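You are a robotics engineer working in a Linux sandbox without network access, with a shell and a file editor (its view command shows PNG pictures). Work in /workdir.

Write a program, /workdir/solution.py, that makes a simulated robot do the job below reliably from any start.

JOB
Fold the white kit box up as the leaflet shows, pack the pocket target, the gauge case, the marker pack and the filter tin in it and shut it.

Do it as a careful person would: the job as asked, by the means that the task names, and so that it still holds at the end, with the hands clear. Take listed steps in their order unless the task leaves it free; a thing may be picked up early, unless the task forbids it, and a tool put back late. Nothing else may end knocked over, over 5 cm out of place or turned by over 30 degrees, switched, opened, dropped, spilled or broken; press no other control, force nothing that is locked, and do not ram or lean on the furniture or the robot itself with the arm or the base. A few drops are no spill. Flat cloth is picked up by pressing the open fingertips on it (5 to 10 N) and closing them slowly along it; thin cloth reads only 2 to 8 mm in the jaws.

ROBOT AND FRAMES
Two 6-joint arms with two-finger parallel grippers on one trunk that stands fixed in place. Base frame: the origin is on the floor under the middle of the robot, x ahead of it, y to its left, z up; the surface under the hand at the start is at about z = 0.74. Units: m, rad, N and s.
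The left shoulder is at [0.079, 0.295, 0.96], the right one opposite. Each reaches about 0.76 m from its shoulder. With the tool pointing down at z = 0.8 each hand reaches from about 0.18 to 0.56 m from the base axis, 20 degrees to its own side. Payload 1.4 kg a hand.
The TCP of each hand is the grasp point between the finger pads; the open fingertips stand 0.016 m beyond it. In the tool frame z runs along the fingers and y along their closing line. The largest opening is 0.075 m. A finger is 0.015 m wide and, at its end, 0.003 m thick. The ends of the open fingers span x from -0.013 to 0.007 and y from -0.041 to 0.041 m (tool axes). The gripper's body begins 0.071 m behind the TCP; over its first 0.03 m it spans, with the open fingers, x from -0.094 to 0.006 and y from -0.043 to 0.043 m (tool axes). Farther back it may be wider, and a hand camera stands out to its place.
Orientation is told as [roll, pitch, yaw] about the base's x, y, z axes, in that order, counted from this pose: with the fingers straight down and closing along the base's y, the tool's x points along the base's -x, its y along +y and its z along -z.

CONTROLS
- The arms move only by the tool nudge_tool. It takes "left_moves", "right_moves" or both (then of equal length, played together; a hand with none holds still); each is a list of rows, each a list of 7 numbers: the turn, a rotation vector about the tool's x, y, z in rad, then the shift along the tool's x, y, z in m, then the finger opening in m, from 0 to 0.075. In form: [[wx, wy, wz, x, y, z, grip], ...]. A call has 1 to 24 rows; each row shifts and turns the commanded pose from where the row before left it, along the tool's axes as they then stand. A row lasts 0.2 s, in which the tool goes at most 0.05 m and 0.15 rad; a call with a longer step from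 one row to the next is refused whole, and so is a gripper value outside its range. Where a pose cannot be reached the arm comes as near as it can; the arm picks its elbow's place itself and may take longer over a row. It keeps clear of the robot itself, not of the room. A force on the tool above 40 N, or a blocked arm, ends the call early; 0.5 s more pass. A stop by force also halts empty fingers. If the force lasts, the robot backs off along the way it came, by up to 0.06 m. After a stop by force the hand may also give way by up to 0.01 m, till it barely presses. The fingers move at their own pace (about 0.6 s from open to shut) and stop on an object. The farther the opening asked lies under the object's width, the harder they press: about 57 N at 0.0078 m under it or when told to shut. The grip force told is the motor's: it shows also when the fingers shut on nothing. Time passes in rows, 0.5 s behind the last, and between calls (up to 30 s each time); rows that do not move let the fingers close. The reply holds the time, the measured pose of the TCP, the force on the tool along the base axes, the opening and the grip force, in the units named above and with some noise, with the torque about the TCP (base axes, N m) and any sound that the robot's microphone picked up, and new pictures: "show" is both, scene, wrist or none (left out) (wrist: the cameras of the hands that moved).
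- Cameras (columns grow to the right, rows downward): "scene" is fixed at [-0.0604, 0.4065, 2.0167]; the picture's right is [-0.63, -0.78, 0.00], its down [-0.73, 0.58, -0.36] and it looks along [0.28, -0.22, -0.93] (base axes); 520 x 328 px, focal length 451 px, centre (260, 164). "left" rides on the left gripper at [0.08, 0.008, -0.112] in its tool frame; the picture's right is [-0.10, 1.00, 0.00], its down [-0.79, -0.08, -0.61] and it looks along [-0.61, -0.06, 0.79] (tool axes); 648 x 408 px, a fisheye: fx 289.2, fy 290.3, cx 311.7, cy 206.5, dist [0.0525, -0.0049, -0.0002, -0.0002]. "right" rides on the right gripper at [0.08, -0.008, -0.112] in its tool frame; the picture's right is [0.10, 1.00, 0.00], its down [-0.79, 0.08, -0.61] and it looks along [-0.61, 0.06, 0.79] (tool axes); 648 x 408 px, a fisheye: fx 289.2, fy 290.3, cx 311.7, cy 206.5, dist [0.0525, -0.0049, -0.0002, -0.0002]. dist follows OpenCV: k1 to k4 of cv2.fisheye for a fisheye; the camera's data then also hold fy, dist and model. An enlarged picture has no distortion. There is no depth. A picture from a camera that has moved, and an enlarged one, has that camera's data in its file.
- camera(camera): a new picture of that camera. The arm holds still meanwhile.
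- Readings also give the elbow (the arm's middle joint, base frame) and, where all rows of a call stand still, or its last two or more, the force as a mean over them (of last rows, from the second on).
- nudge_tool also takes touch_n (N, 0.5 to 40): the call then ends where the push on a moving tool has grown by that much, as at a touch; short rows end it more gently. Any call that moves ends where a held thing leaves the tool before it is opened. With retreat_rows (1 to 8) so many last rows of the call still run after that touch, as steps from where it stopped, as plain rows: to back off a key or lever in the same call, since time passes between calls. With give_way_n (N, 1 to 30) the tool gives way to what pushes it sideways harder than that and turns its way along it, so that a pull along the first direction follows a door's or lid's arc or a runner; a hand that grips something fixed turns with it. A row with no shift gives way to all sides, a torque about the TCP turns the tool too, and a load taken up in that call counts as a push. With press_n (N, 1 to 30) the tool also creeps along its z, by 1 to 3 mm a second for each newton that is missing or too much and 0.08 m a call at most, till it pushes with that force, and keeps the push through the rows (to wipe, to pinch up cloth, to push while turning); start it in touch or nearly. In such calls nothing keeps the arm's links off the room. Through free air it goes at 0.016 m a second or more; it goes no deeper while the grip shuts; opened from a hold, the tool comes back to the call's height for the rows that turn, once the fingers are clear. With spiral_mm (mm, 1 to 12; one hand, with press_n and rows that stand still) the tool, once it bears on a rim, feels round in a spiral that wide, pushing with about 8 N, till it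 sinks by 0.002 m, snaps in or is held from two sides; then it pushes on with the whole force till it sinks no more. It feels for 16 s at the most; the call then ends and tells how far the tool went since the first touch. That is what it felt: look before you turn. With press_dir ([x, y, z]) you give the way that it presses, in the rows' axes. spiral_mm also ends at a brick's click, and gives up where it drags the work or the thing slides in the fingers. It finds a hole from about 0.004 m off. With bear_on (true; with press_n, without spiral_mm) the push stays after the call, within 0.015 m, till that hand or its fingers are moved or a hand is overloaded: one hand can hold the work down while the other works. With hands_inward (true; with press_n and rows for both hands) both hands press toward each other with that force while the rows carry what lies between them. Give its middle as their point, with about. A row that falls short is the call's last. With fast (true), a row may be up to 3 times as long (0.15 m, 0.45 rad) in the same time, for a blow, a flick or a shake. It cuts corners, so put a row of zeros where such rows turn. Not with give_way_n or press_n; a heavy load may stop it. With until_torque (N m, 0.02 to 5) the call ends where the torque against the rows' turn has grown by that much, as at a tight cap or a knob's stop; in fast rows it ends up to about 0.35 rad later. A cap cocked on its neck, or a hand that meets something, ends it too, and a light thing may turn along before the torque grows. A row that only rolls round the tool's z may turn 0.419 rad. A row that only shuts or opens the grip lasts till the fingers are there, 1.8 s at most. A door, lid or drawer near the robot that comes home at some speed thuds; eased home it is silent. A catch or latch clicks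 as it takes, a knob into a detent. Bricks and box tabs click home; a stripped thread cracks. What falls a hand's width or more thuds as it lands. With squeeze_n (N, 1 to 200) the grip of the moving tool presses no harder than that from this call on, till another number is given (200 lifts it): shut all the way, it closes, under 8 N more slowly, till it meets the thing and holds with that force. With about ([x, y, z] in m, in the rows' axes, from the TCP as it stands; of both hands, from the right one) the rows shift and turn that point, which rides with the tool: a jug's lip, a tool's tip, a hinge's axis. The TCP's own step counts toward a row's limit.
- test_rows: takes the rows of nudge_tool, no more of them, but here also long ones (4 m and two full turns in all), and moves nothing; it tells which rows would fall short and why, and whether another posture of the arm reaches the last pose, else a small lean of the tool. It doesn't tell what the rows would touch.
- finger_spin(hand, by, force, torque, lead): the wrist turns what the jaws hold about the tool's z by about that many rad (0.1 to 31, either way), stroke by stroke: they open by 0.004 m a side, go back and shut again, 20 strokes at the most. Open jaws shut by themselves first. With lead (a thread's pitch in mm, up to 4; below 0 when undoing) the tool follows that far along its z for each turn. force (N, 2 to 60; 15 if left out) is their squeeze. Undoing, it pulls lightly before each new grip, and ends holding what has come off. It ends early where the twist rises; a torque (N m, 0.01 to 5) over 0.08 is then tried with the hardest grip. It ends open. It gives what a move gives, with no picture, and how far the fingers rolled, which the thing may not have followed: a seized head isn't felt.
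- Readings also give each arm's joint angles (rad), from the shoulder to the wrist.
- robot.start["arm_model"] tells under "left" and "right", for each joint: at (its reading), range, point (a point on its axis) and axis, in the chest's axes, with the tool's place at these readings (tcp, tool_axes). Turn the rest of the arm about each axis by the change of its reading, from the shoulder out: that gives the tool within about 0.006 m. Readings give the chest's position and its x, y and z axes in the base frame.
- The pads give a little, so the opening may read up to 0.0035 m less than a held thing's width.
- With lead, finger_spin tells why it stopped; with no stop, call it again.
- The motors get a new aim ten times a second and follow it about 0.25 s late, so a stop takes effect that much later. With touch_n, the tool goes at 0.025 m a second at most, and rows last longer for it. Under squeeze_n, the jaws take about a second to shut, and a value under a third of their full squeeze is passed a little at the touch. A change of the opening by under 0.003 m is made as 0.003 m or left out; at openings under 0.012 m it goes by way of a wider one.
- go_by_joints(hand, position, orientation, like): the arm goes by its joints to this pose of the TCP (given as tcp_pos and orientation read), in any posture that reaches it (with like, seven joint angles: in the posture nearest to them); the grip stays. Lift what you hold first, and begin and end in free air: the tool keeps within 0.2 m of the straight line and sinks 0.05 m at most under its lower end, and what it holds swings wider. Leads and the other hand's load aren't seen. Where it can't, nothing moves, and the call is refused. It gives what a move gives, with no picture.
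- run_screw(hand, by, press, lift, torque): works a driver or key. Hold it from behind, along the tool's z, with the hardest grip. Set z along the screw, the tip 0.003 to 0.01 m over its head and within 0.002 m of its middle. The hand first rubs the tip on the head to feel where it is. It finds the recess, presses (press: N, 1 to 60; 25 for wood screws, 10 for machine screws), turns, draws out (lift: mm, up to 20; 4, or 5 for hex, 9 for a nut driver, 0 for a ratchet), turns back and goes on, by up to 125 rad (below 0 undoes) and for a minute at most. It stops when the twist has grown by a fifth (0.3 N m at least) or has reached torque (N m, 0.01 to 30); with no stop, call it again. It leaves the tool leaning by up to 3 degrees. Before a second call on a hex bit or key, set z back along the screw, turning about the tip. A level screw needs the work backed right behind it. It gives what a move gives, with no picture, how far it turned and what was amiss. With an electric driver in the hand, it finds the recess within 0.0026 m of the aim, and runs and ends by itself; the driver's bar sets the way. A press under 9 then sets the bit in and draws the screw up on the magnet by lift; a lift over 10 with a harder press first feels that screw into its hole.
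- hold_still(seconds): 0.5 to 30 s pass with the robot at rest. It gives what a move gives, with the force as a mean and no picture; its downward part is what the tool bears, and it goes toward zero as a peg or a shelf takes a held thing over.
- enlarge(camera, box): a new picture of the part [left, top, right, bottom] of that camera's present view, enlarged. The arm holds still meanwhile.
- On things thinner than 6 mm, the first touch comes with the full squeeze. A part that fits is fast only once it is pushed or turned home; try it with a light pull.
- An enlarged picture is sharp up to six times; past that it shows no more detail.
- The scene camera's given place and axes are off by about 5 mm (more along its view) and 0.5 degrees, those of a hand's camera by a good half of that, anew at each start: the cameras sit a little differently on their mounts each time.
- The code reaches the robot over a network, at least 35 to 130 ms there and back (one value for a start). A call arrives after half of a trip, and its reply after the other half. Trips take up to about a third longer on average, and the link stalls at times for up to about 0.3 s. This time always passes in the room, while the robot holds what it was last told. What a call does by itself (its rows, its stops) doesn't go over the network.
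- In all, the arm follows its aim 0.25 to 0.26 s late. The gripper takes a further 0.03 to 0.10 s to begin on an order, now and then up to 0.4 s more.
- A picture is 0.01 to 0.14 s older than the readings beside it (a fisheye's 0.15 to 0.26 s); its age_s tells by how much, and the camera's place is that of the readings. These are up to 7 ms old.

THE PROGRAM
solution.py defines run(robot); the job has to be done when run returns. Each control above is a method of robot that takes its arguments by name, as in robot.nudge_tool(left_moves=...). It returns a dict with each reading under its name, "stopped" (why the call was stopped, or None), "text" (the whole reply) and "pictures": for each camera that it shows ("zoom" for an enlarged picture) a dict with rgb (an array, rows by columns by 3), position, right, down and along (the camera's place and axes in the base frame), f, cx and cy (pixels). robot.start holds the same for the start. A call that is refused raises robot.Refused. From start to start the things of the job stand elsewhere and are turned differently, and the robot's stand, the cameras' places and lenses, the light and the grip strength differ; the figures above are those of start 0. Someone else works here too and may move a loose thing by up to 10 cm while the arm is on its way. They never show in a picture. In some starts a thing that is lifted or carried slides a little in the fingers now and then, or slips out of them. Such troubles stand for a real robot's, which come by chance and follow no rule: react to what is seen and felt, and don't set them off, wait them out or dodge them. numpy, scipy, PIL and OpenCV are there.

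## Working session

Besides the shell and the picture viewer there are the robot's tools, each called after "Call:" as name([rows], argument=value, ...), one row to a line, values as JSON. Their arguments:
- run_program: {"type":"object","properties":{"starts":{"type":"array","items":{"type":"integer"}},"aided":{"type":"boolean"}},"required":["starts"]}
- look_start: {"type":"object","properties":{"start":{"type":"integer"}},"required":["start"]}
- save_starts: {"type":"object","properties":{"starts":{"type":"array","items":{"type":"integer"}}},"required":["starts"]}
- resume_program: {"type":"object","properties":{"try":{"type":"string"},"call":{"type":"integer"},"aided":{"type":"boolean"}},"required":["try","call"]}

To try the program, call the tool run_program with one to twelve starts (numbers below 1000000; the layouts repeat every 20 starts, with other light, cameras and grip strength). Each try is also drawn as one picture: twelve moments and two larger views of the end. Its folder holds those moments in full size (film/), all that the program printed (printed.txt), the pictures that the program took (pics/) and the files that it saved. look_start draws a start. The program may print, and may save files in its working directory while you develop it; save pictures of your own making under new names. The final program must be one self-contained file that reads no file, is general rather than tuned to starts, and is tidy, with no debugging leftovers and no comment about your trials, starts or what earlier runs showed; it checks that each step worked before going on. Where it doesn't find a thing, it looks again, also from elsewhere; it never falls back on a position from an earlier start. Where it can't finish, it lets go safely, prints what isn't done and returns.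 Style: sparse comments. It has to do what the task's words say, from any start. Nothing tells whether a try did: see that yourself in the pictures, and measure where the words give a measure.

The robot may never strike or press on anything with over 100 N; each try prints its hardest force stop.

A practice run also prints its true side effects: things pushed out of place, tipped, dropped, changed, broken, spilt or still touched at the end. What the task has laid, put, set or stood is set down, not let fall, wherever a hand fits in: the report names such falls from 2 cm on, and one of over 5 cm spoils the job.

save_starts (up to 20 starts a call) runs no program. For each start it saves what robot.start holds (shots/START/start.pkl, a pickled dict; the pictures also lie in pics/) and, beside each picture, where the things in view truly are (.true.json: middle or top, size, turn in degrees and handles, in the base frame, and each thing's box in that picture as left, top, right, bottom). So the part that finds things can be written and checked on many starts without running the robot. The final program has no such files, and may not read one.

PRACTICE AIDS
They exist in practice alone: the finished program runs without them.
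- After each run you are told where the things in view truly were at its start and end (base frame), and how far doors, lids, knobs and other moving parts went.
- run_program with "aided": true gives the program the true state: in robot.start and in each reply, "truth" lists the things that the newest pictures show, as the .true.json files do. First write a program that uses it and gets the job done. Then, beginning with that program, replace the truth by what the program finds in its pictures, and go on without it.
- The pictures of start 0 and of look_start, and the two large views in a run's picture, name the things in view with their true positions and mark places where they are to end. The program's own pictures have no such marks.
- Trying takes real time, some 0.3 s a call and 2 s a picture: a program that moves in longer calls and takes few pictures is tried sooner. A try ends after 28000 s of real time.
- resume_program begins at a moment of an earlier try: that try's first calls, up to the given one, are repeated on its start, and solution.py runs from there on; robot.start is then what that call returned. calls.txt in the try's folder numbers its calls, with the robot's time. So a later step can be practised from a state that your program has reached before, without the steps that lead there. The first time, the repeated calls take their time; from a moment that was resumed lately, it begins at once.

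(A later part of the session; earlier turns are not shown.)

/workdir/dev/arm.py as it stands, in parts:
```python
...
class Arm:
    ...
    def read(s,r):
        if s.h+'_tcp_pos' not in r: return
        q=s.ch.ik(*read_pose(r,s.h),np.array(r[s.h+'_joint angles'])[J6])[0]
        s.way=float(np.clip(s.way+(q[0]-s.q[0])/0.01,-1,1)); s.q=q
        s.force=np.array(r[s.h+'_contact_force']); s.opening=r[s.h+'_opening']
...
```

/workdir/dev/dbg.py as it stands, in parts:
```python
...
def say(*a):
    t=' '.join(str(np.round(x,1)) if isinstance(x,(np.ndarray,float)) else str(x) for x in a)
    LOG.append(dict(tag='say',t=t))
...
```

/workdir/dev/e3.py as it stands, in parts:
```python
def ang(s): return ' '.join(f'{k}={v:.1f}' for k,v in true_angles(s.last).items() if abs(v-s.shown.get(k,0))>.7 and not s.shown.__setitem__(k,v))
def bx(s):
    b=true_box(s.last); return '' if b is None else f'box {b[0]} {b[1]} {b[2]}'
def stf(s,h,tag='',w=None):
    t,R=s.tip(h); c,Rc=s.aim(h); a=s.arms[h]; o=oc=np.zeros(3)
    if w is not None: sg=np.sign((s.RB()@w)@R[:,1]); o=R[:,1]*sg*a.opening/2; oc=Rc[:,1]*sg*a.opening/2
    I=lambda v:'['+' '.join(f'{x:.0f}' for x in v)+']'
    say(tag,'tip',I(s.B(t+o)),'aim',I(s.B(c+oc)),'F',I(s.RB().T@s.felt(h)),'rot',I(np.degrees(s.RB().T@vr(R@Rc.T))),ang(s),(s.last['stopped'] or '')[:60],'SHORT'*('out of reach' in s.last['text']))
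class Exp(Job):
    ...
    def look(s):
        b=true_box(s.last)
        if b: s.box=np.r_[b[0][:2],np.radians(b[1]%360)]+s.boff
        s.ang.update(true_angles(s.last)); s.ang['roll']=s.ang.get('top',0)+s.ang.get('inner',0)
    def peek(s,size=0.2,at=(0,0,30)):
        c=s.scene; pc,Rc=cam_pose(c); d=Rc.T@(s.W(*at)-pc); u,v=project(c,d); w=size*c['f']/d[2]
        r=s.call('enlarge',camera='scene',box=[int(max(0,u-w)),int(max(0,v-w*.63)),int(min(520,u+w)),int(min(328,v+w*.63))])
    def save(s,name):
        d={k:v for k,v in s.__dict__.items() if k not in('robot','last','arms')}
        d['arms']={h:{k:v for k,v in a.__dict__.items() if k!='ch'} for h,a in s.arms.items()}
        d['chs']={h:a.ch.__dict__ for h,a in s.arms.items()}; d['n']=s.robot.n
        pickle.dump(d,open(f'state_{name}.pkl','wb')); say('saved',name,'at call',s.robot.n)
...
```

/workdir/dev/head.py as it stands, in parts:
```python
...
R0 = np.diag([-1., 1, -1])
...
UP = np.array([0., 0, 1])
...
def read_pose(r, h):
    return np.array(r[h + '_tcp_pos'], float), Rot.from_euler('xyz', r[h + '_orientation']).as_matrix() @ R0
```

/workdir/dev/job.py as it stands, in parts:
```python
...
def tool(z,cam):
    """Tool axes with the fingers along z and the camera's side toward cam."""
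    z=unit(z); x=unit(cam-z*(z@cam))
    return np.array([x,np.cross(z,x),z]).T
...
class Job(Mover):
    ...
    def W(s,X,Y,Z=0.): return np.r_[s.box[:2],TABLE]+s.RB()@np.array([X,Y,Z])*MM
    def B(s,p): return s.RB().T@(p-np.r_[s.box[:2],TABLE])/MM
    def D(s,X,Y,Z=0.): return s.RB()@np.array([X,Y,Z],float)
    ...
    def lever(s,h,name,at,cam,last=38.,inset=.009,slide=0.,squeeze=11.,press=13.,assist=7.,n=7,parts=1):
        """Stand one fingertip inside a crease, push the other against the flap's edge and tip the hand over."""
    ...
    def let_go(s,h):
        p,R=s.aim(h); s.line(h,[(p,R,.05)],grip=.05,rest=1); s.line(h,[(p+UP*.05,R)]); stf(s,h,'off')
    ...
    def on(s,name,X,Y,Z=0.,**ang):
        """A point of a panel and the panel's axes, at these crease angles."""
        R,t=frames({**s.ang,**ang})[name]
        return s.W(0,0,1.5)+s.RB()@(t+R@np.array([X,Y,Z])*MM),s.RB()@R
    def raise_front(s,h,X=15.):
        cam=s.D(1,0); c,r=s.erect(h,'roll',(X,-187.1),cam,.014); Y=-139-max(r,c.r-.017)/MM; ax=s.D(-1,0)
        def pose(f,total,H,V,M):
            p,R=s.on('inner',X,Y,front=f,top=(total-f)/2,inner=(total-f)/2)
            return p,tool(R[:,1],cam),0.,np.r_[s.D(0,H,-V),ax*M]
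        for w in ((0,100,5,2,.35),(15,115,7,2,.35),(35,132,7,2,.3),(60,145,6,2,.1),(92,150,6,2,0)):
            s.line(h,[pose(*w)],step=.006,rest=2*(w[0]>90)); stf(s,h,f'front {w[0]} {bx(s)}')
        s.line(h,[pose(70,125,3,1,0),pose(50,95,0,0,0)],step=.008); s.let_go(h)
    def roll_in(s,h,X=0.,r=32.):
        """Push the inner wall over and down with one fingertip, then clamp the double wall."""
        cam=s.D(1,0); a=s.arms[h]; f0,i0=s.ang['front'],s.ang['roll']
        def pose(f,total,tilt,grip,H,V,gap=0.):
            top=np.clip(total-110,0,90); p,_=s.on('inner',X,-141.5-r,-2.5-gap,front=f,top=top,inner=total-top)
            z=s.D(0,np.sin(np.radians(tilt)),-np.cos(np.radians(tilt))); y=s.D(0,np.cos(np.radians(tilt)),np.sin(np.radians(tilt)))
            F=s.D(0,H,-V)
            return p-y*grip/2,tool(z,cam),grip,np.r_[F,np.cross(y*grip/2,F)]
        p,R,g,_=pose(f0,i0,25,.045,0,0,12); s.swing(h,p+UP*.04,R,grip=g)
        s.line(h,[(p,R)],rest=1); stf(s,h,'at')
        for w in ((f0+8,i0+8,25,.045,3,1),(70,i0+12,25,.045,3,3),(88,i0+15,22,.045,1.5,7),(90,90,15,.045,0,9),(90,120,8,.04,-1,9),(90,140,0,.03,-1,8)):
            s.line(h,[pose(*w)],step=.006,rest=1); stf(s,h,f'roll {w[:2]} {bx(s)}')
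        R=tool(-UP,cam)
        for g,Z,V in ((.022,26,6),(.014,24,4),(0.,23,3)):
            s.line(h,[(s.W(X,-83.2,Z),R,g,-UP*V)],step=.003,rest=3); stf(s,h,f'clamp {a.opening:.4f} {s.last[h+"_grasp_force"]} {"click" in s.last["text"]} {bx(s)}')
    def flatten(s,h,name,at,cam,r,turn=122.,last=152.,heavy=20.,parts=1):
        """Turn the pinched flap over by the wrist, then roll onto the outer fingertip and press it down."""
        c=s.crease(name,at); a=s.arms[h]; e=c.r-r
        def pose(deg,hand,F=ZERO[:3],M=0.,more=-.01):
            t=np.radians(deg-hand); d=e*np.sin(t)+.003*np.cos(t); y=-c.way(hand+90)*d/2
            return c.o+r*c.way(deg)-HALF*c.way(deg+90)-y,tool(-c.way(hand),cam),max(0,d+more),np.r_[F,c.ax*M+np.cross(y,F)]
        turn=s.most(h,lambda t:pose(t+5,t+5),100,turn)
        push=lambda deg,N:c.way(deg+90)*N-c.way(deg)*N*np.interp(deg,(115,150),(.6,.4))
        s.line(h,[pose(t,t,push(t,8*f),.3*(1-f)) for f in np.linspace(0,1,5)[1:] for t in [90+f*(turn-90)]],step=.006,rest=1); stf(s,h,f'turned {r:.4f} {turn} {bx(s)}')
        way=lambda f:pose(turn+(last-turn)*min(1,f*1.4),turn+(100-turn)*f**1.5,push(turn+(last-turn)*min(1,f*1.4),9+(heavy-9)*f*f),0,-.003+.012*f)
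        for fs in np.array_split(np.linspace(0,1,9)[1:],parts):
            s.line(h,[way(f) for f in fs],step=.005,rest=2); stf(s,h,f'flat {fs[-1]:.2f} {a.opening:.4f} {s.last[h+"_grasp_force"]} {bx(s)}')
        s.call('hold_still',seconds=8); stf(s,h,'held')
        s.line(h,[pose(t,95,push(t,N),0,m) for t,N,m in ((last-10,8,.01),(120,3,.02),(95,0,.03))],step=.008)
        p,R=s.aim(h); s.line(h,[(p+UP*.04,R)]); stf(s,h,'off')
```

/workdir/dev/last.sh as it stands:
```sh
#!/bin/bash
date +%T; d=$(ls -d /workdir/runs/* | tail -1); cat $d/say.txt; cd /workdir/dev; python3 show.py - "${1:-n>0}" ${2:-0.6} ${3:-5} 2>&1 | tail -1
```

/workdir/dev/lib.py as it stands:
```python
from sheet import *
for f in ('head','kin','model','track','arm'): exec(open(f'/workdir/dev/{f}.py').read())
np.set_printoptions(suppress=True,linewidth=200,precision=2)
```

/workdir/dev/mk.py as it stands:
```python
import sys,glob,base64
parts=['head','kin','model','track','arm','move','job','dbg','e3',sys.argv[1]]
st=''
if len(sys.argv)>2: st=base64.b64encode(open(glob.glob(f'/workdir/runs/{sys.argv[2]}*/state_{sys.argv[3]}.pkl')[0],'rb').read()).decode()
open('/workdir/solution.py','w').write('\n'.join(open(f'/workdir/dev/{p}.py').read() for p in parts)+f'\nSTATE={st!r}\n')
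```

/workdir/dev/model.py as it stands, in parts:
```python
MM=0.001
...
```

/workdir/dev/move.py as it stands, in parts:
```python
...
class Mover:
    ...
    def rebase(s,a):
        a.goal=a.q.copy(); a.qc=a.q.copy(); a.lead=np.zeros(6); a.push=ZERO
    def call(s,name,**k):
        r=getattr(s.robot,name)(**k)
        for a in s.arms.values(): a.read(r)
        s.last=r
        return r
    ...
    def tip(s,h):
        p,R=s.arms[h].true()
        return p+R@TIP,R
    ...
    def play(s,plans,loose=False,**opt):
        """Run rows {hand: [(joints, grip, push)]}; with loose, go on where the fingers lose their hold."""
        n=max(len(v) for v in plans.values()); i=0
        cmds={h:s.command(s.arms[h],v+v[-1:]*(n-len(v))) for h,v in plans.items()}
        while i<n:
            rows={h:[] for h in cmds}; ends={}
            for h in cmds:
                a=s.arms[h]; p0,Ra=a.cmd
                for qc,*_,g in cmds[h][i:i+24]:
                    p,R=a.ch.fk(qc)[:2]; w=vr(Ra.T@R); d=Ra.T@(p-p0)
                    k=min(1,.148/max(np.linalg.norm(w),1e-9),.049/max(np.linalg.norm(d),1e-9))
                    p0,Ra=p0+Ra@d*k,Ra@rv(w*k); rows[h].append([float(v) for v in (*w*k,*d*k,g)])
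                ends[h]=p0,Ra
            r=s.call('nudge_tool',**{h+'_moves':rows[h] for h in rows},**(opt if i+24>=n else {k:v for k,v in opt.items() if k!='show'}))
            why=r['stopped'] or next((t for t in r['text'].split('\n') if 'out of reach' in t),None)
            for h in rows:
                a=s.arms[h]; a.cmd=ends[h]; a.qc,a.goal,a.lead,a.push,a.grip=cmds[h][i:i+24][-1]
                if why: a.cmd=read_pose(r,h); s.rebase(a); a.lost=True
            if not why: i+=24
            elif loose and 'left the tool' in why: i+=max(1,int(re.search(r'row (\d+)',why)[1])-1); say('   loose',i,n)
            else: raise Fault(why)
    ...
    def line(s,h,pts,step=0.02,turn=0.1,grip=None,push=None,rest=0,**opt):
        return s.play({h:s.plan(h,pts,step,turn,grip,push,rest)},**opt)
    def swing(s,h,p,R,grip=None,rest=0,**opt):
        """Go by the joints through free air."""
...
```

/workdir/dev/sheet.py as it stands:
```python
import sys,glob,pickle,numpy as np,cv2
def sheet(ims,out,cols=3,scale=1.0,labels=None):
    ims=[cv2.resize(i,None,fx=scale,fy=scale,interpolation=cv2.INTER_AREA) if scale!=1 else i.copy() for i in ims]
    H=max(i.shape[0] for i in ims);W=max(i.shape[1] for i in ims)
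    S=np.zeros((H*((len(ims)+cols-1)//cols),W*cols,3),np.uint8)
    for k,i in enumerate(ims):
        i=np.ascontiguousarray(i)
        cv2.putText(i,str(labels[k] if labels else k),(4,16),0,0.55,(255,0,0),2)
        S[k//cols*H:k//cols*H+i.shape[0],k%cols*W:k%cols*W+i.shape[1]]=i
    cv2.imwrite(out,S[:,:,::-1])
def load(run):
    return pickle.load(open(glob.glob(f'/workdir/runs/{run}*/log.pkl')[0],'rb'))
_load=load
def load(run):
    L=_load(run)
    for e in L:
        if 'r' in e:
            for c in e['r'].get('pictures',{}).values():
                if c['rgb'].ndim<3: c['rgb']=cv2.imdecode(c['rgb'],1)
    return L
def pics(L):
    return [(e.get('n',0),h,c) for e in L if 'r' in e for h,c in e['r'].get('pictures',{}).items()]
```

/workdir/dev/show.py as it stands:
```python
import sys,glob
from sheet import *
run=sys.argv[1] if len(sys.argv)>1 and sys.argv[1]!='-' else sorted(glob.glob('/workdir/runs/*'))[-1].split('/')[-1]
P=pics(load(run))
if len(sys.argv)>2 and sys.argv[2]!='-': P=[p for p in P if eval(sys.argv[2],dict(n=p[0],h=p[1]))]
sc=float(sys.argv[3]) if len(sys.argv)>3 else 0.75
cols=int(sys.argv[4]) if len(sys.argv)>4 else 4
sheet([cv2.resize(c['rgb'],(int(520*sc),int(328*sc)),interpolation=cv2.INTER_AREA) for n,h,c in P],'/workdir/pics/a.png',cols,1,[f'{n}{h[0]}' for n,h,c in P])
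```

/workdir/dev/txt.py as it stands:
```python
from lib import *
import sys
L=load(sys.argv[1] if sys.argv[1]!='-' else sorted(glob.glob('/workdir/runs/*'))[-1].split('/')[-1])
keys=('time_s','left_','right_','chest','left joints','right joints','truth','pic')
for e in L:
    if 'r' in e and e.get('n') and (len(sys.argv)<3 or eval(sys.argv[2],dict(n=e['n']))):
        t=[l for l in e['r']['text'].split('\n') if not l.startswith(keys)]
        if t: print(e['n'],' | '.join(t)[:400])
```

Call:
resume_program(try="038_start13", call=69, aided=true)

```text
start 13: the program ran to its end; ended at 287 s after 63 calls; force stops 0; side effects: kit box flap is still touched; picture: runs/056_start13/film.png
truly, at the start (base frame, m): white kit box middle [0.402, 0.173, 0.741], turned 176.0 degrees; pocket target middle [0.343, -0.234, 0.752], turned -90.0 degrees; white kit box inside top [0.402, 0.171, 0.743], turned 176.0 degrees; gauge case middle [0.343, -0.31, 0.754], turned -90.0 degrees; marker pack middle [0.447, -0.234, 0.753], turned -90.0 degrees; filter tin middle [0.447, -0.31, 0.753], turned -90.0 degrees; kit goods tray middle [0.395, -0.272, 0.746], turned -90.0 degrees; white kit box lid flap middle [0.377, -0.144, 0.741], turned to 0.0 degrees (shut 90.0, open 0.0); white kit box right back ear middle [0.278, 0.072, 0.741], turned to 0.0 degrees (shut 90.0, open 0.0); white kit box right lid wing middle [0.28, -0.038, 0.741], turned to 0.0 degrees (shut 90.0, open 0.0); white kit box right side middle [0.287, 0.182, 0.741], turned to 0.0 degrees (shut 90.0, open 0.0); white kit box back wall middle [0.393, 0.062, 0.741], turned to -0.0 degrees (shut 90.0, open 0.0); white kit box lid middle [0.385, -0.043, 0.741], turned to 0.0 degrees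 (shut 90.0, open 0.0); white kit box left lid wing middle [0.49, -0.054, 0.741], turned to 0.0 degrees (shut 90.0, open 0.0); white kit box right front ear middle [0.296, 0.294, 0.741], turned to -0.0 degrees (shut 90.0, open 0.0); white kit box left back ear middle [0.509, 0.054, 0.741], turned to 0.0 degrees (shut 90.0, open 0.0)
truly, at the end (base frame, m): white kit box middle [0.355, 0.321, 0.742], turned 179.0 degrees; pocket target middle [0.343, -0.234, 0.752], turned -90.0 degrees; white kit box inside top [0.355, 0.319, 0.743], turned 179.0 degrees; gauge case middle [0.343, -0.31, 0.754], turned -90.0 degrees; marker pack middle [0.447, -0.234, 0.753], turned -90.0 degrees; filter tin middle [0.447, -0.31, 0.753], turned -90.0 degrees; white kit box lid flap middle [0.35, 0.004, 0.741], turned to -0.1 degrees (shut 90.0, open 0.0); white kit box lid middle [0.352, 0.105, 0.741], turned to -0.0 degrees (shut 90.0, open 0.0); white kit box right lid wing middle [0.246, 0.103, 0.742], turned to 0.4 degrees (shut 90.0, open 0.0); white kit box left lid wing middle [0.457, 0.1, 0.742], turned to 0.1 degrees (shut 90.0, open 0.0); white kit box back wall middle [0.353, 0.21, 0.742], turned to -0.0 degrees (shut 90.0, open 0.0); white kit box right front ear middle [0.289, 0.408, 0.77], turned to 83.5 degrees (shut 90.0, open 0.0); white kit box right back ear middle [0.284, 0.235, 0.77], turned to 82.7 degrees (shut 90.0, open 0.0); white kit box left back ear middle [0.425, 0.233, 0.771], turned to 81.7 degrees (shut 90.0, open 0.0); white kit box inner wall middle [0.357, 0.486, 0.745], turned to 7.1 degrees (shut 90.0, open 0.0); white kit box wall top middle [0.357, 0.459, 0.742], turned to -1.0 degrees (shut 90.0, open 0.0)
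truly, parts that move: white kit box lid flap turns from 90 (shut) to 0 (open) degrees: 0 at the start, -0.1 to 1.4 on the way, -0.1 at the end; white kit box right back ear turns from 90 (shut) to 0 (open) degrees: 0 at the start, -7.9 to 157.5 on the way, 82.7 at the end; white kit box right lid wing turns from 90 (shut) to 0 (open) degrees: 0 at the start, 0 to 0.4 on the way, 0.4 at the end; white kit box right side turns from 90 (shut) to 0 (open) degrees: 0 at the start, 0 to 139.8 on the way, 79.5 at the end; white kit box back wall turns from 90 (shut) to 0 (open) degrees: -0 at the start, -0.6 to 0.2 on the way, -0 at the end; white kit box lid turns from 90 (shut) to 0 (open) degrees: 0 at the start, -0.6 to 0.3 on the way, -0 at the end; white kit box left lid wing turns from 90 (shut) to 0 (open) degrees: 0 at the start, 0 to 0.1 on the way, 0.1 at the end; white kit box right front ear turns from 90 (shut) to 0 (open) degrees: -0 at the start, -7.7 to 158.8 on the way, 83.5 at the end
```

```bash
cd /workdir/dev && ./last.sh "n>0" 0.8 3 ; ./py txt.py -
```

```text
02:53:24
{'sideL': 24.7, 'fearL': -0.1, 'bearL': 0.0, 'front': -1.0, 'back': 0.2, 'top': -1.3, 'inner': 6.7, 'sideR': 17.1, 'fearR': 0.1, 'bearR': 0.2, 'wingR': 0.2, 'flap': 0.0, 'roll': 5.4}
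at 68.0 tip [123 -20 12] aim [123 -20 12] F [-1 1 -2] rot [-0 -0 -0]   
in 0.0143 24.3 tip [127 -21 8] aim [124 -20 8] F [-4 2 -11] rot [-0 -1 0] sideR=18.0 front=0.2  
up 0.0065 tip [106 -22 36] aim [91 -20 35] F [-1 1 -5] rot [-0 -3 0] sideR=67.1  
turned 0.0342 122.0 box [0.416, 0.157, 0.741] 174.0 0 tip [59 -21 34] aim [73 -20 31] F [-2 1 -11] rot [-0 3 0] sideR=119.8  
flat 0.25 0.0065 8.3 box [0.417, 0.157, 0.741] 174.0 0 tip [51 -22 24] aim [67 -20 26] F [-3 1 -9] rot [-1 4 0] sideR=135.6 fearR=-1.4 bearR=-1.5  
flat 0.50 0.0135 2.7 box [0.417, 0.157, 0.741] 174.0 0 tip [47 -21 21] aim [61 -20 21] F [-2 1 -13] rot [-1 3 0] sideR=138.8 fearR=-5.2 bearR=-5.3  
flat 0.75 0.0179 2.8 box [0.417, 0.157, 0.741] 174.0 0 tip [52 -22 15] aim [57 -20 17] F [-2 0 -15] rot [-1 1 0] sideR=139.8 fearR=-7.7 bearR=-7.9  
flat 1.00 0.0216 3.5 box [0.417, 0.157, 0.741] 174.0 0 tip [58 -25 10] aim [56 -20 18] F [-3 -0 -17] rot [-2 -0 0] sideR=137.8 fearR=-6.0 bearR=-6.3  
held tip [58 -25 10] aim [56 -20 18] F [-3 -0 -17] rot [-2 -0 0] bearR=-5.6  
off tip [90 -21 75] aim [89 -20 76] F [-0 0 0] rot [-0 -0 0] sideR=81.1 fearR=-1.1 bearR=-1.1  
at 90 tip [-115 -12 8] aim [-114 -10 8] F [-0 -0 -2] rot [-0 -0 -0]   
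   loose 4 6
in 0.0260 4.7 tip [-117 -12 13] aim [-118 -10 8] F [-1 -0 -7] rot [-1 -0 -0] sideL=39.0  
up 0.0029 tip [-96 -11 32] aim [-92 -10 35] F [-0 0 -0] rot [0 1 -0] sideL=88.6  
turned 0.0308 122.0 box [0.382, 0.321, 0.741] 178.0 0 tip [-66 -14 22] aim [-75 -10 28] F [6 1 -4] rot [1 -2 2] sideL=123.2  
flat 0.25 0.0075 8.1 box [0.382, 0.321, 0.741] 178.0 0 tip [-60 -14 17] aim [-69 -10 24] F [5 1 -7] rot [0 -2 1] sideL=134.0  
flat 0.50 0.0148 3.4 box [0.382, 0.321, 0.741] 178.0 0 tip [-59 -15 12] aim [-63 -10 19] F [6 2 -7] rot [-0 -1 1] sideL=137.2 fearL=-3.4 bearL=-3.4  
flat 0.75 0.0185 3.2 box [0.382, 0.321, 0.741] 178.0 0 tip [-60 -14 9] aim [-58 -10 15] F [5 2 -10] rot [-0 0 1] sideL=137.9 fearL=-4.6 bearL=-4.7  
flat 1.00 0.0229 3.1 box [0.382, 0.321, 0.741] 178.0 0 tip [-61 -12 7] aim [-58 -10 16] F [6 2 -11] rot [0 1 0]   
held tip [-61 -12 7] aim [-58 -10 16] F [6 2 -11] rot [0 1 0]   
off tip [-90 -10 69] aim [-89 -10 72] F [0 0 1] rot [0 -0 -0] sideL=79.1 fearL=-1.0 bearL=-1.0  
saved sides at call 95
resync left [-0.2 -0.6  2.2] [ 0.9  0.1 -0.4]
at tip [-98 -122 29] aim [-98 -122 32] F [-0 0 2] rot [0 -0 -0]   
in 0.0021 box [0.361, 0.32, 0.744] 178.0 0 tip [-97 -121 29] aim [-98 -122 33] F [-0 0 2] rot [0 -0 -0]   
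turned box [0.355, 0.321, 0.744] 179.0 2 tip [-70 -54 36] aim [-83 -47 36] F [-3 2 1] rot [-0 -2 -9] fearL=142.7 sideL=76.6  
off box [0.355, 0.321, 0.742] 179.0 0 tip [-66 -84 89] aim [-69 -85 90] F [-1 -0 2] rot [0 -0 0] fearL=76.3  
at tip [100 -124 32] aim [97 -122 33] F [-1 1 -1] rot [-0 -0 0]   
in 0.0021 box [0.355, 0.321, 0.743] 179.0 0 tip [99 -124 33] aim [98 -122 34] F [-0 1 -1] rot [-0 0 0] sideR=79.8  
turned box [0.355, 0.321, 0.744] 179.0 1 tip [83 -44 35] aim [82 -47 36] F [-0 -1 0] rot [1 -0 -0] flap=1.4 fearR=158.8 front=1.1  
off box [0.355, 0.321, 0.742] 179.0 0 tip [67 -83 90] aim [67 -85 89] F [-0 -0 -1] rot [0 -0 -0] flap=-0.0 fearR=83.6  
at tip [98 124 32] aim [98 122 32] F [-0 -0 -1] rot [0 0 -0]   
in 0.0018 box [0.355, 0.321, 0.742] 179.0 0 tip [98 124 33] aim [98 122 33] F [0 -0 0] rot [0 0 -0] bearR=-2.0  
turned box [0.355, 0.321, 0.742] 179.0 0 tip [82 47 36] aim [83 47 36] F [0 -0 0] rot [0 0 0] bearR=157.5  
off box [0.355, 0.321, 0.742] 179.0 0 tip [70 85 89] aim [68 85 90] F [-0 -0 0] rot [-0 -0 0] bearR=82.7  
at tip [-98 123 30] aim [-99 122 32] F [-0 -0 2] rot [-0 -0 -0]   
in 0.0021 box [0.355, 0.321, 0.742] 179.0 0 tip [-99 123 31] aim [-99 122 33] F [-0 -1 2] rot [-0 0 0] bearL=-0.1 sideL=77.7  
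turned box [0.355, 0.321, 0.742] 179.0 0 tip [-82 47 35] aim [-85 47 37] F [-1 -0 2] rot [-0 0 3] bearL=154.1 sideL=76.8  
off box [0.355, 0.321, 0.742] 179.0 0 tip [-70 85 90] aim [-72 85 91] F [-1 0 2] rot [-0 -0 -0] bearL=81.7  
saved ears at call 130
84 stopped in row 5 (left hand): the held thing left the tool; the commanded pose is now the measured one
132 3.56 times; it has an f, cx and cy of its own
```

```bash
cd /workdir/dev && python3 - <<'EOF'
t=open('job.py').read()
i=t.index("    def roll_in("); j=t.index("    def flatten(")
t=t[:i]+'''    def roll_in(s,h,X=0.,r=38.):
        """Push the inner wall over and down with one fingertip, then clamp the double wall."""
        cam=s.D(1,0); a=s.arms[h]; f0,i0=s.ang['front'],s.ang['roll']
        def pose(f,total,tilt,grip,H,V,gap=0.):
            top=np.interp(total,(50,130,180),(0,15,90)); p,_=s.on('inner',X,-141.5-r,-3.5-gap,front=f,top=top,inner=total-top)
            z=s.D(0,np.sin(np.radians(tilt)),-np.cos(np.radians(tilt))); y=s.D(0,np.cos(np.radians(tilt)),np.sin(np.radians(tilt)))
            F=s.D(0,H,-V)
            return p-y*grip/2,tool(z,cam),grip,np.r_[F,np.cross(y*grip/2,F)]
        p,R,g,_=pose(f0,i0,20,.05,0,0,10); s.swing(h,p+UP*.04,R,grip=g)
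        s.line(h,[(p,R)],rest=1); stf(s,h,'at')
        for w in ((f0+8,i0+8,20,.05,1.5,1),(70,i0+12,20,.05,2,3),(86,i0+22,20,.05,1,6),(88,90,15,.05,-1,9),(88,110,10,.05,-2.5,11),(88,130,5,.045,-4,11),(88,145,0,.04,-5,9)):
            s.line(h,[pose(*w)],step=.006,rest=1); stf(s,h,f'roll {w[:2]}',(0,1,0))
        R=tool(-UP,cam); s.save('down')
        for g,Z,V in ((.03,26,8),(.022,25,6),(.014,24,6),(0.,23,6),(0.,23,15)):
            s.line(h,[(s.W(X,-83.2,Z),R,g,-UP*V)],step=.003,rest=3,loose=True); stf(s,h,f'clamp {a.opening:.4f} {s.last[h+"_grasp_force"]} {"click" in s.last["text"]} {bx(s)}')
'''+t[j:]
t=t.replace("(92,150,6,2,0)","(88,146,6,2,0)").replace("rest=2*(w[0]>90)","rest=8*(w[0]>80)")
open('job.py','w').write(t)
EOF
cat > y9.py <<'EOF'
def main(s):
    h='left'; s.swing(h,np.r_[.25,.62,.95],R0); s.call('camera',camera='scene'); s.look()
    for k in range(3):
        if s.ang['roll']>16: break
        s.lever(h,'roll',(15,-187.1),s.D(1,0),last=48); s.look(); say(s.ang['roll'],ang(s),bx(s))
    s.save('roll')
    s.raise_front(h); s.look(); say(s.ang); s.save('front')
    s.roll_in(h); s.call('camera',camera='left'); s.peek(); s.save('clamp')
    s.let_go(h); s.look(); say(s.ang)
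    s.swing(h,np.r_[.25,.62,.95],R0); s.peek()
EOF
python3 mk.py y9 056 ears
```

```text
(no output)
```

Call:
resume_program(try="056_start13", call=130, aided=true)

```text
start 13: the program ran to its end; ended at 363 s after 52 calls; force stops 0; side effects: kit box lid is still touched; picture: runs/057_start13/film.png
truly, at the start (base frame, m): white kit box middle [0.402, 0.173, 0.741], turned 176.0 degrees; pocket target middle [0.343, -0.234, 0.752], turned -90.0 degrees; white kit box inside top [0.402, 0.171, 0.743], turned 176.0 degrees; gauge case middle [0.343, -0.31, 0.754], turned -90.0 degrees; marker pack middle [0.447, -0.234, 0.753], turned -90.0 degrees; filter tin middle [0.447, -0.31, 0.753], turned -90.0 degrees; kit goods tray middle [0.395, -0.272, 0.746], turned -90.0 degrees; white kit box lid flap middle [0.377, -0.144, 0.741], turned to 0.0 degrees (shut 90.0, open 0.0); white kit box right back ear middle [0.278, 0.072, 0.741], turned to 0.0 degrees (shut 90.0, open 0.0); white kit box right lid wing middle [0.28, -0.038, 0.741], turned to 0.0 degrees (shut 90.0, open 0.0); white kit box right side middle [0.287, 0.182, 0.741], turned to 0.0 degrees (shut 90.0, open 0.0); white kit box back wall middle [0.393, 0.062, 0.741], turned to -0.0 degrees (shut 90.0, open 0.0); white kit box lid middle [0.385, -0.043, 0.741], turned to 0.0 degrees (shut 90.0, open 0.0); white kit box left lid wing middle [0.49, -0.054, 0.741], turned to 0.0 degrees (shut 90.0, open 0.0); white kit box right front ear middle [0.296, 0.294, 0.741], turned to -0.0 degrees (shut 90.0, open 0.0); white kit box left back ear middle [0.509, 0.054, 0.741], turned to 0.0 degrees (shut 90.0, open 0.0)
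truly, at the end (base frame, m): white kit box middle [0.351, 0.238, 0.741], turned 178.0 degrees; pocket target middle [0.343, -0.234, 0.752], turned -90.0 degrees; white kit box inside top [0.351, 0.237, 0.743], turned 178.0 degrees; gauge case middle [0.343, -0.31, 0.754], turned -90.0 degrees; marker pack middle [0.447, -0.234, 0.753], turned -90.0 degrees; filter tin middle [0.447, -0.31, 0.753], turned -90.0 degrees; white kit box lid middle [0.342, 0.022, 0.741], turned to 0.0 degrees (shut 90.0, open 0.0); white kit box lid flap middle [0.338, -0.079, 0.742], turned to 0.6 degrees (shut 90.0, open 0.0); white kit box left lid wing middle [0.447, 0.015, 0.742], turned to 0.1 degrees (shut 90.0, open 0.0); white kit box right lid wing middle [0.236, 0.023, 0.742], turned to 0.4 degrees (shut 90.0, open 0.0); white kit box back wall middle [0.346, 0.128, 0.741], turned to -0.0 degrees (shut 90.0, open 0.0); white kit box left back ear middle [0.416, 0.148, 0.769], turned to 81.1 degrees (shut 90.0, open 0.0); white kit box right back ear middle [0.278, 0.154, 0.77], turned to 82.0 degrees (shut 90.0, open 0.0); white kit box left side middle [0.446, 0.234, 0.765], turned to 81.6 degrees (shut 90.0, open 0.0); white kit box right side middle [0.255, 0.242, 0.765], turned to 79.5 degrees (shut 90.0, open 0.0); kit goods tray middle [0.395, -0.272, 0.746], turned -90.0 degrees
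truly, parts that move: white kit box lid flap turns from 90 (shut) to 0 (open) degrees: 0 at the start, -0.1 to 1.4 on the way, 0.6 at the end; white kit box right back ear turns from 90 (shut) to 0 (open) degrees: 0 at the start, -7.9 to 157.5 on the way, 82 at the end; white kit box right lid wing turns from 90 (shut) to 0 (open) degrees: 0 at the start, 0 to 0.4 on the way, 0.4 at the end; white kit box right side turns from 90 (shut) to 0 (open) degrees: 0 at the start, 0 to 139.8 on the way, 79.5 at the end; white kit box back wall turns from 90 (shut) to 0 (open) degrees: -0 at the start, -0.6 to 0.8 on the way, -0 at the end; white kit box lid turns from 90 (shut) to 0 (open) degrees: 0 at the start, -0.6 to 2.8 on the way, 0 at the end; white kit box left lid wing turns from 90 (shut) to 0 (open) degrees: 0 at the start, 0 to 0.1 on the way, 0.1 at the end; white kit box right front ear turns from 90 (shut) to 0 (open) degrees: -0 at the start, -7.7 to 158.8 on the way, 82.8 at the end
```

```bash
cd /workdir/dev && ./last.sh "n>0" 0.8 3 ; ./py txt.py -
```

```text
02:58:55
lever roll 6.1 open 57.5 56.8 33.5 53.5 grip 7.5 0.1 [1.7 2.5 9.7] top=0.3 inner=9.2 front=-0.1 fearL=71.4
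9.5 fearL=70.5 box [0.355, 0.321, 0.742] 179.0 0
lever roll 9.5 open 55.4 56.3 42.4 53.2 grip 6.5 11.3 [-1.4  7.2 12. ] inner=35.1 top=10.3 fearL=67.8
27.8 inner=26.9 top=0.9 box [0.355, 0.321, 0.742] 179.0 0
saved roll at call 148
at 65.0 tip [17 -170 20] aim [15 -170 19] F [-0 0 -0] rot [-0 -0 -0]   
   loose 3 6
in 0.0081 9.1 tip [14 -169 22] aim [15 -169 15] F [0 -0 -5] rot [0 0 0] inner=37.4 top=1.9  
up 0.0021 tip [13 -141 37] aim [15 -139 36] F [0 -1 -4] rot [-1 0 0] inner=81.0 top=8.7  
front 0 box [0.355, 0.317, 0.742] 178.0 0 tip [13 -130 37] aim [15 -133 40] F [1 3 -1] rot [-0 0 -0] inner=91.6  
front 15 box [0.353, 0.299, 0.742] 178.0 0 tip [15 -105 38] aim [15 -122 50] F [1 2 0] rot [3 0 -0] inner=100.1 front=2.6  
front 35 box [0.351, 0.292, 0.743] 178.0 1 tip [17 -88 42] aim [15 -104 61] F [1 2 1] rot [4 0 -1] inner=108.7 front=8.4 top=9.8  
front 60 box [0.352, 0.282, 0.749] 178.0 4 tip [16 -71 50] aim [15 -82 69] F [1 3 1] rot [3 -0 -0] inner=117.7 front=10.0 lid=1.1 fearL=72.0  
front 88 box [0.352, 0.267, 0.753] 179.0 7 tip [18 -53 59] aim [15 -57 74] F [1 5 1] rot [2 -0 0] front=10.9  
off tip [14 -113 121] aim [15 -117 128] F [1 -0 3] rot [0 -0 -1] lid=-0.1 inner=66.3 top=1.2 front=0.2  
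{'sideL': 76.9, 'fearL': 72.5, 'bearL': 81.7, 'front': 0.2, 'back': 0.1, 'top': 1.2, 'inner': 66.3, 'sideR': 79.5, 'fearR': 82.9, 'bearR': 82.7, 'wingR': 0.4, 'flap': 0.6, 'roll': 67.5, 'lid': -0.1, 'wingL': 0.1}
saved front at call 161
resync left [-0.8  1.2  5.7] [-0.1 -2.7 -1.1]
at tip [-1 -191 22] aim [0 -192 24] F [0 0 -0] rot [0 -0 -0]   
roll (8.2, 75.5) tip [1 -145 43] aim [-0 -149 47] F [-0 0 2] rot [1 -0 0] inner=67.4 front=1.4 back=0.8  
roll (70, 79.5) tip [2 -69 71] aim [0 -74 76] F [0 0 0] rot [1 -0 0] inner=66.3 back=-0.0  
roll (86, 89.5) tip [-3 -53 52] aim [0 -52 63] F [1 -1 -1] rot [-1 1 -1]   
roll (88, 90) tip [-3 -66 42] aim [0 -50 61] F [0 0 -0] rot [-4 1 -1]   
roll (88, 110) tip [-4 -73 28] aim [0 -50 48] F [-0 0 -1] rot [-5 1 -1]   
roll (88, 130) tip [-3 -81 17] aim [0 -55 36] F [-0 0 1] rot [-6 1 -0]   
roll (88, 145) tip [-2 -84 13] aim [0 -59 27] F [-0 0 1] rot [-6 1 0]   
saved down at call 171
clamp 0.0302 0.1 False box [0.351, 0.238, 0.742] 178.0 0 tip [0 -88 13] aim [0 -83 26] F [0 1 1] rot [-1 0 0] inner=65.5 front=0.6  
clamp 0.0221 0.8 False box [0.351, 0.238, 0.741] 178.0 0 tip [1 -89 14] aim [0 -83 25] F [-0 1 2] rot [-1 0 0] inner=70.4  
clamp 0.0143 0.9 False box [0.351, 0.238, 0.742] 178.0 0 tip [1 -91 14] aim [0 -83 24] F [-0 2 2] rot [-2 0 0] inner=73.9  
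clamp 0.0021 53.4 False box [0.351, 0.238, 0.742] 178.0 0 tip [1 -86 15] aim [0 -83 23] F [-0 1 -1] rot [-0 -0 0] inner=88.4 fearR=82.8  
clamp 0.0021 54.5 False box [0.351, 0.238, 0.742] 178.0 0 tip [1 -86 14] aim [0 -83 23] F [0 1 -9] rot [-0 0 0]   
saved clamp at call 178
off tip [3 -86 72] aim [0 -83 73] F [-0 0 1] rot [-0 -0 0] inner=66.3  
{'sideL': 76.9, 'fearL': 72.4, 'bearL': 81.7, 'front': 0.0, 'back': -0.0, 'top': 1.0, 'inner': 66.3, 'sideR': 79.5, 'fearR': 82.8, 'bearR': 82.7, 'wingR': 0.4, 'flap': 0.6, 'roll': 67.3, 'lid': 0.0, 'wingL': 0.1}
132 taken
151 stopped in row 4 (left hand): the held thing left the tool; the commanded pose is now the measured one
177 taken
178 3.59 times; it has an f, cx and cy of its own
182 3.66 times; it has an f, cx and cy of its own
```

```bash
cd /workdir/dev && cat > t10.py <<'EOF'
from lib import *
import sys
L=load(sys.argv[1]); h=sys.argv[2]; a,b=int(sys.argv[3]),int(sys.argv[4])
for e in L:
    if 'n' in e and a<=e['n']<=b and h+'_tcp_pos' in e['r']:
        r=e['r']; print(e['n'],e['tag'],[k for k in e['k'] if 'moves' in k],r[h+'_tcp_pos'],r[h+'_contact_force'],(r['stopped'] or '')[:50])
EOF
./py t10.py 056 right 95 104; ./py t10.py 057 right 148 158
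```

```text
95 nudge_tool ['left_moves'] [0.3046, -0.2958, 0.9666] [0.5, 0.1, 0.9] 
96 nudge_tool ['right_moves'] [0.3371, 0.0027, 0.8458] [1.6, 0.9, 0.9] 
97 nudge_tool ['right_moves'] [0.3338, 0.0002, 0.7602] [0.0, -1.1, 13.3] 
98 go_by_joints [] [0.3338, 0.0002, 0.7601] [0.3, -1.2, 14.2] 
99 nudge_tool ['left_moves'] [0.3338, 0.0002, 0.7601] [-1.0, -1.4, 14.4] 
100 nudge_tool ['left_moves'] [0.3338, 0.0002, 0.7601] [-0.8, -1.4, 14.1] 
101 nudge_tool ['left_moves'] [0.3338, 0.0002, 0.7601] [0.1, -1.6, 14.8] 
102 nudge_tool ['left_moves'] [0.3339, 0.0001, 0.7601] [-0.5, -0.4, 15.4] 
103 nudge_tool ['left_moves'] [0.3342, 0.0001, 0.7601] [0.3, -0.4, 13.7] 
104 nudge_tool ['left_moves'] [0.3342, 0.0001, 0.7601] [0.1, 0.4, 13.9] 
148 nudge_tool ['left_moves'] [0.3352, -0.0002, 0.7598] [-2.0, -1.6, 13.9] 
149 nudge_tool ['left_moves'] [0.3352, -0.0002, 0.7599] [-1.5, -1.7, 14.4] 
150 nudge_tool ['left_moves'] [0.3352, -0.0002, 0.7599] [-1.4, -0.7, 13.9] 
151 nudge_tool ['left_moves'] [0.3371, 0.0018, 0.7627] [0.9, 0.1, 0.3] stopped in row 4 (left hand): the held thing left 
152 nudge_tool ['left_moves'] [0.3371, 0.0018, 0.7626] [-0.5, 0.6, 0.9] 
153 nudge_tool ['left_moves'] [0.337, 0.0017, 0.7625] [-0.8, -0.1, 0.0] 
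154 nudge_tool ['left_moves'] [0.3371, 0.0016, 0.7625] [-1.6, -0.2, -0.1] 
155 nudge_tool ['left_moves'] [0.337, 0.0017, 0.7625] [0.0, 0.3, 0.8] 
156 nudge_tool ['left_moves'] [0.3371, 0.0017, 0.7625] [-1.3, -0.1, 0.5] 
157 nudge_tool ['left_moves'] [0.337, 0.0018, 0.7625] [-0.9, 0.2, 1.2] 
158 nudge_tool ['left_moves'] [0.3368, 0.0008, 0.7626] [-0.5, -1.2, 1.9] 
```

```bash
cd /workdir/dev && python3 - <<'EOF'
t=open('move.py').read()
t=t.replace("""        while i<n:
            rows=""","""        while i<n:
            for h,a in s.arms.items():
                if h not in cmds and getattr(a,'lost',False) and np.any(a.push): cmds[h]=[(a.qc,a.goal,a.lead,a.push,a.grip)]*n
            rows=""")
t=t.replace("""                if why: a.cmd=read_pose(r,h); s.rebase(a); a.lost=True
""","""                if why and h in plans: s.rebase(a)
            for h,a in s.arms.items():
                if r['stopped'] or why and h in plans: a.cmd=read_pose(r,h); a.lost=True
""")
open('move.py','w').write(t)
EOF
cat > y9.py <<'EOF'
def main(s):
    h='left'; s.look()
    s.raise_front(h); s.look(); say(s.ang); s.save('front')
    s.roll_in(h); s.call('camera',camera='left'); s.peek(); s.save('clamp')
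    s.let_go(h); s.look(); say(s.ang)
    s.swing(h,np.r_[.25,.62,.95],R0); s.peek()
EOF
python3 mk.py y9 057 roll
```

```text
(no output)
```

Call:
resume_program(try="057_start13", call=148, aided=true)

```text
start 13: the program ran to its end; ended at 363 s after 34 calls; force stops 0; side effects: kit box flap is still touched; picture: runs/058_start13/film.png
truly, at the start (base frame, m): white kit box middle [0.402, 0.173, 0.741], turned 176.0 degrees; pocket target middle [0.343, -0.234, 0.752], turned -90.0 degrees; white kit box inside top [0.402, 0.171, 0.743], turned 176.0 degrees; gauge case middle [0.343, -0.31, 0.754], turned -90.0 degrees; marker pack middle [0.447, -0.234, 0.753], turned -90.0 degrees; filter tin middle [0.447, -0.31, 0.753], turned -90.0 degrees; kit goods tray middle [0.395, -0.272, 0.746], turned -90.0 degrees; white kit box lid flap middle [0.377, -0.144, 0.741], turned to 0.0 degrees (shut 90.0, open 0.0); white kit box right back ear middle [0.278, 0.072, 0.741], turned to 0.0 degrees (shut 90.0, open 0.0); white kit box right lid wing middle [0.28, -0.038, 0.741], turned to 0.0 degrees (shut 90.0, open 0.0); white kit box right side middle [0.287, 0.182, 0.741], turned to 0.0 degrees (shut 90.0, open 0.0); white kit box back wall middle [0.393, 0.062, 0.741], turned to -0.0 degrees (shut 90.0, open 0.0); white kit box lid middle [0.385, -0.043, 0.741], turned to 0.0 degrees (shut 90.0, open 0.0); white kit box left lid wing middle [0.49, -0.054, 0.741], turned to 0.0 degrees (shut 90.0, open 0.0); white kit box right front ear middle [0.296, 0.294, 0.741], turned to -0.0 degrees (shut 90.0, open 0.0); white kit box left back ear middle [0.509, 0.054, 0.741], turned to 0.0 degrees (shut 90.0, open 0.0)
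truly, at the end (base frame, m): white kit box middle [0.356, 0.318, 0.742], turned 179.0 degrees; pocket target middle [0.343, -0.234, 0.752], turned -90.0 degrees; white kit box inside top [0.356, 0.316, 0.743], turned 179.0 degrees; gauge case middle [0.343, -0.31, 0.754], turned -90.0 degrees; marker pack middle [0.447, -0.234, 0.753], turned -90.0 degrees; filter tin middle [0.447, -0.31, 0.753], turned -90.0 degrees; white kit box lid flap middle [0.35, 0.001, 0.741], turned to -0.0 degrees (shut 90.0, open 0.0); white kit box lid middle [0.352, 0.102, 0.742], turned to -0.1 degrees (shut 90.0, open 0.0); white kit box right lid wing middle [0.247, 0.101, 0.742], turned to 0.4 degrees (shut 90.0, open 0.0); white kit box left lid wing middle [0.458, 0.096, 0.742], turned to 0.1 degrees (shut 90.0, open 0.0); white kit box back wall middle [0.354, 0.207, 0.742], turned to 0.0 degrees (shut 90.0, open 0.0); white kit box right back ear middle [0.286, 0.232, 0.769], turned to 82.4 degrees (shut 90.0, open 0.0); white kit box left back ear middle [0.423, 0.229, 0.769], turned to 81.4 degrees (shut 90.0, open 0.0); kit goods tray middle [0.395, -0.272, 0.746], turned -90.0 degrees; white kit box wall top middle [0.359, 0.435, 0.783], turned to 24.5 degrees (shut 90.0, open 0.0); white kit box inner wall middle [0.358, 0.416, 0.798], turned to 72.0 degrees (shut 90.0, open 0.0)
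truly, parts that move: white kit box lid flap turns from 90 (shut) to 0 (open) degrees: 0 at the start, -0.1 to 0.2 on the way, -0 at the end; white kit box right back ear turns from 90 (shut) to 0 (open) degrees: 0 at the start, 0 to 82.7 on the way, 82.4 at the end; white kit box right lid wing turns from 90 (shut) to 0 (open) degrees: 0 at the start, 0 to 0.4 on the way, 0.4 at the end; white kit box right side turns from 90 (shut) to 0 (open) degrees: 0 at the start, 0 to 87.5 on the way, 81.4 at the end; white kit box back wall turns from 90 (shut) to 0 (open) degrees: -0 at the start, -0 to -0 on the way, 0 at the end; white kit box lid turns from 90 (shut) to 0 (open) degrees: 0 at the start, -0.3 to 3 on the way, -0.1 at the end; white kit box left lid wing turns from 90 (shut) to 0 (open) degrees: 0 at the start, 0 to 0.1 on the way, 0.1 at the end; white kit box right front ear turns from 90 (shut) to 0 (open) degrees: -0 at the start, -0 to 94 on the way, 83.7 at the end
```

```bash
cd /workdir/dev && ./last.sh "n>0" 0.8 3 ; ./py txt.py -
```

```text
03:01:45
at 65.0 tip [17 -171 21] aim [15 -170 19] F [-0 0 -0] rot [-0 -0 -0]   
   loose 4 6
in 0.0086 8.1 tip [16 -167 21] aim [15 -169 15] F [-0 -1 -4] rot [0 -0 0] inner=36.6 top=2.4  
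up 0.0021 tip [15 -139 37] aim [15 -139 36] F [0 -1 -4] rot [-0 -0 1] inner=80.5 top=9.0  
front 0 box [0.355, 0.317, 0.742] 179.0 0 tip [14 -130 36] aim [15 -133 39] F [1 3 -1] rot [-0 0 0] inner=91.5  
front 15 box [0.355, 0.317, 0.741] 179.0 0 tip [15 -119 41] aim [15 -122 50] F [1 6 1] rot [-0 0 0] inner=97.2 top=10.0 front=8.6  
front 35 box [0.356, 0.317, 0.747] 179.0 3 tip [15 -106 53] aim [15 -105 60] F [1 8 0] rot [-1 0 -0] inner=104.9 front=14.9 top=10.9  
front 60 box [0.356, 0.317, 0.741] 179.0 0 tip [15 -84 62] aim [15 -82 69] F [1 7 -1] rot [-0 0 -0] inner=86.0 top=8.2 front=52.5 fearL=76.3 sideL=74.9  
front 88 box [0.356, 0.317, 0.741] 179.0 0 tip [15 -59 70] aim [15 -58 74] F [1 5 -3] rot [-1 0 -0] inner=63.8 top=4.6 front=80.4 fearR=87.2 fearL=86.6 sideR=78.9  
off tip [16 -116 122] aim [15 -117 127] F [0 1 2] rot [-1 -0 -0] inner=53.1 top=1.3 front=40.9 fearR=83.6 fearL=76.3  
{'sideL': 76.9, 'fearL': 76.3, 'bearL': 81.7, 'front': 40.9, 'back': -0.0, 'top': 1.3, 'inner': 53.1, 'sideR': 78.9, 'fearR': 83.6, 'bearR': 82.7, 'wingR': 0.4, 'flap': -0.0, 'roll': 54.4, 'lid': -0.0, 'wingL': 0.1}
saved front at call 161
resync left [ 0.4 -0.8  4.2] [-0.2 -1.9 -1.8]
at tip [-0 -161 68] aim [0 -161 68] F [-0 -0 1] rot [-0 0 -0]   
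roll (48.9, 62.4) tip [2 -110 79] aim [0 -112 80] F [-0 0 1] rot [0 -0 0] inner=62.4 front=50.8  
roll (70, 66.4) tip [1 -80 76] aim [0 -80 82] F [-0 1 -0] rot [0 -0 0] inner=71.5 top=3.9 front=68.9 fearL=82.7  
roll (86, 76.4) tip [-0 -59 64] aim [0 -55 71] F [0 1 -3] rot [-1 0 -0] top=5.9 inner=81.1 front=84.5 fearR=88.2 fearL=95.4  
roll (88, 90) tip [0 -54 58] aim [0 -50 61] F [-0 -1 -7] rot [-1 0 -0] inner=83.0 front=91.2 fearR=94.0 fearL=105.1 sideL=77.6  
roll (88, 110) tip [0 -54 55] aim [0 -50 48] F [0 -3 -17] rot [-0 -0 0] top=7.0 inner=86.3 sideL=79.3  
roll (88, 130) tip [1 -55 53] aim [0 -54 36] F [-0 -5 -20] rot [0 1 0] top=7.9 inner=87.9 fearL=105.9 sideL=80.4  
roll (88, 145) tip [0 -55 51] aim [0 -58 27] F [-0 -7 -22] rot [1 0 0] inner=90.8 sideR=79.7 sideL=81.6  
saved down at call 171
clamp 0.0304 0.3 False box [0.356, 0.317, 0.741] 179.0 0 tip [1 -76 39] aim [0 -83 26] F [0 -2 -18] rot [2 -0 0] top=15.5 inner=109.2 fearR=90.9 fearL=90.8 sideR=82.7 sideL=84.9  
clamp 0.0229 13.3 False box [0.356, 0.317, 0.741] 179.0 0 tip [1 -78 37] aim [0 -83 25] F [-0 -1 -15] rot [1 -0 0] top=16.6 inner=118.4 front=89.7 fearR=89.6 fearL=89.7 sideR=84.2  
clamp 0.0166 21.6 False box [0.356, 0.317, 0.741] 179.0 0 tip [1 -81 37] aim [0 -83 24] F [-0 -1 -15] rot [1 -0 0] top=25.9 inner=122.6 sideR=85.8 sideL=85.9  
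clamp 0.0114 45.2 False box [0.356, 0.317, 0.741] 179.0 0 tip [1 -83 36] aim [0 -83 23] F [-0 -1 -15] rot [0 -0 0] top=37.8 inner=125.5 front=90.5 sideR=86.8 sideL=86.8  
clamp 0.0081 50.4 False box [0.356, 0.317, 0.742] 179.0 0 tip [0 -84 34] aim [0 -83 23] F [-0 -0 -23] rot [-0 -0 0] top=54.6 inner=123.5 sideR=87.5 sideL=87.5  
saved clamp at call 178
off tip [1 -82 70] aim [0 -83 73] F [-0 -0 1] rot [0 -0 -0] inner=72.2 top=24.5 front=59.6 fearR=83.7 fearL=83.2 lid=3.0 sideR=81.4 sideL=81.9  
{'sideL': 81.9, 'fearL': 83.2, 'bearL': 81.7, 'front': 59.6, 'back': -0.0, 'top': 24.5, 'inner': 72.2, 'sideR': 81.4, 'fearR': 83.7, 'bearR': 82.7, 'wingR': 0.4, 'flap': 0.2, 'roll': 96.7, 'lid': 3.0, 'wingL': 0.1}
151 stopped in row 5 (left hand): the held thing left the tool; the commanded pose is now the measured one
177 taken
178 3.56 times; it has an f, cx and cy of its own
182 3.56 times; it has an f, cx and cy of its own
```

```bash
cd /workdir/dev && cat > y9.py <<'EOF'
def main(s):
    h='left'; s.look(); a=s.arms[h]; cam=s.D(1,0); ax=s.D(-1,0); say(ang(s))
    p0=s.tip(h)[0]; Z=s.B(p0)[2]; dz=50-Z
    for phi in (0,6,12,18,24):
        t=np.radians(phi); z=s.D(0,-np.sin(t),-np.cos(t)); y=s.D(0,np.cos(t),-np.sin(t))
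        d=9.8*np.cos(t)+(dz+phi/6)*np.sin(t); I=s.W(0,-78.2,Z-phi/6)
        s.line(h,[(I-y*d*MM/2,tool(z,cam),0.,np.r_[-UP*15,ax*min(1,phi/6)*1.0])],step=.003,rest=5,loose=True)
        stf(s,h,f'pry {phi} {a.opening:.4f} {s.last[h+"_grasp_force"]} {"click" in s.last["text"]} {bx(s)}')
    s.call('camera',camera='left'); s.peek(); s.save('pry')
    s.line(h,[(p0,tool(-UP,cam),0.,-UP*5)],rest=1,loose=True); stf(s,h,'back')
    s.let_go(h); s.look(); say(s.ang)
    s.swing(h,np.r_[.25,.62,.95],R0); s.peek()
EOF
python3 mk.py y9 058 clamp
```

```text
(no output)
```

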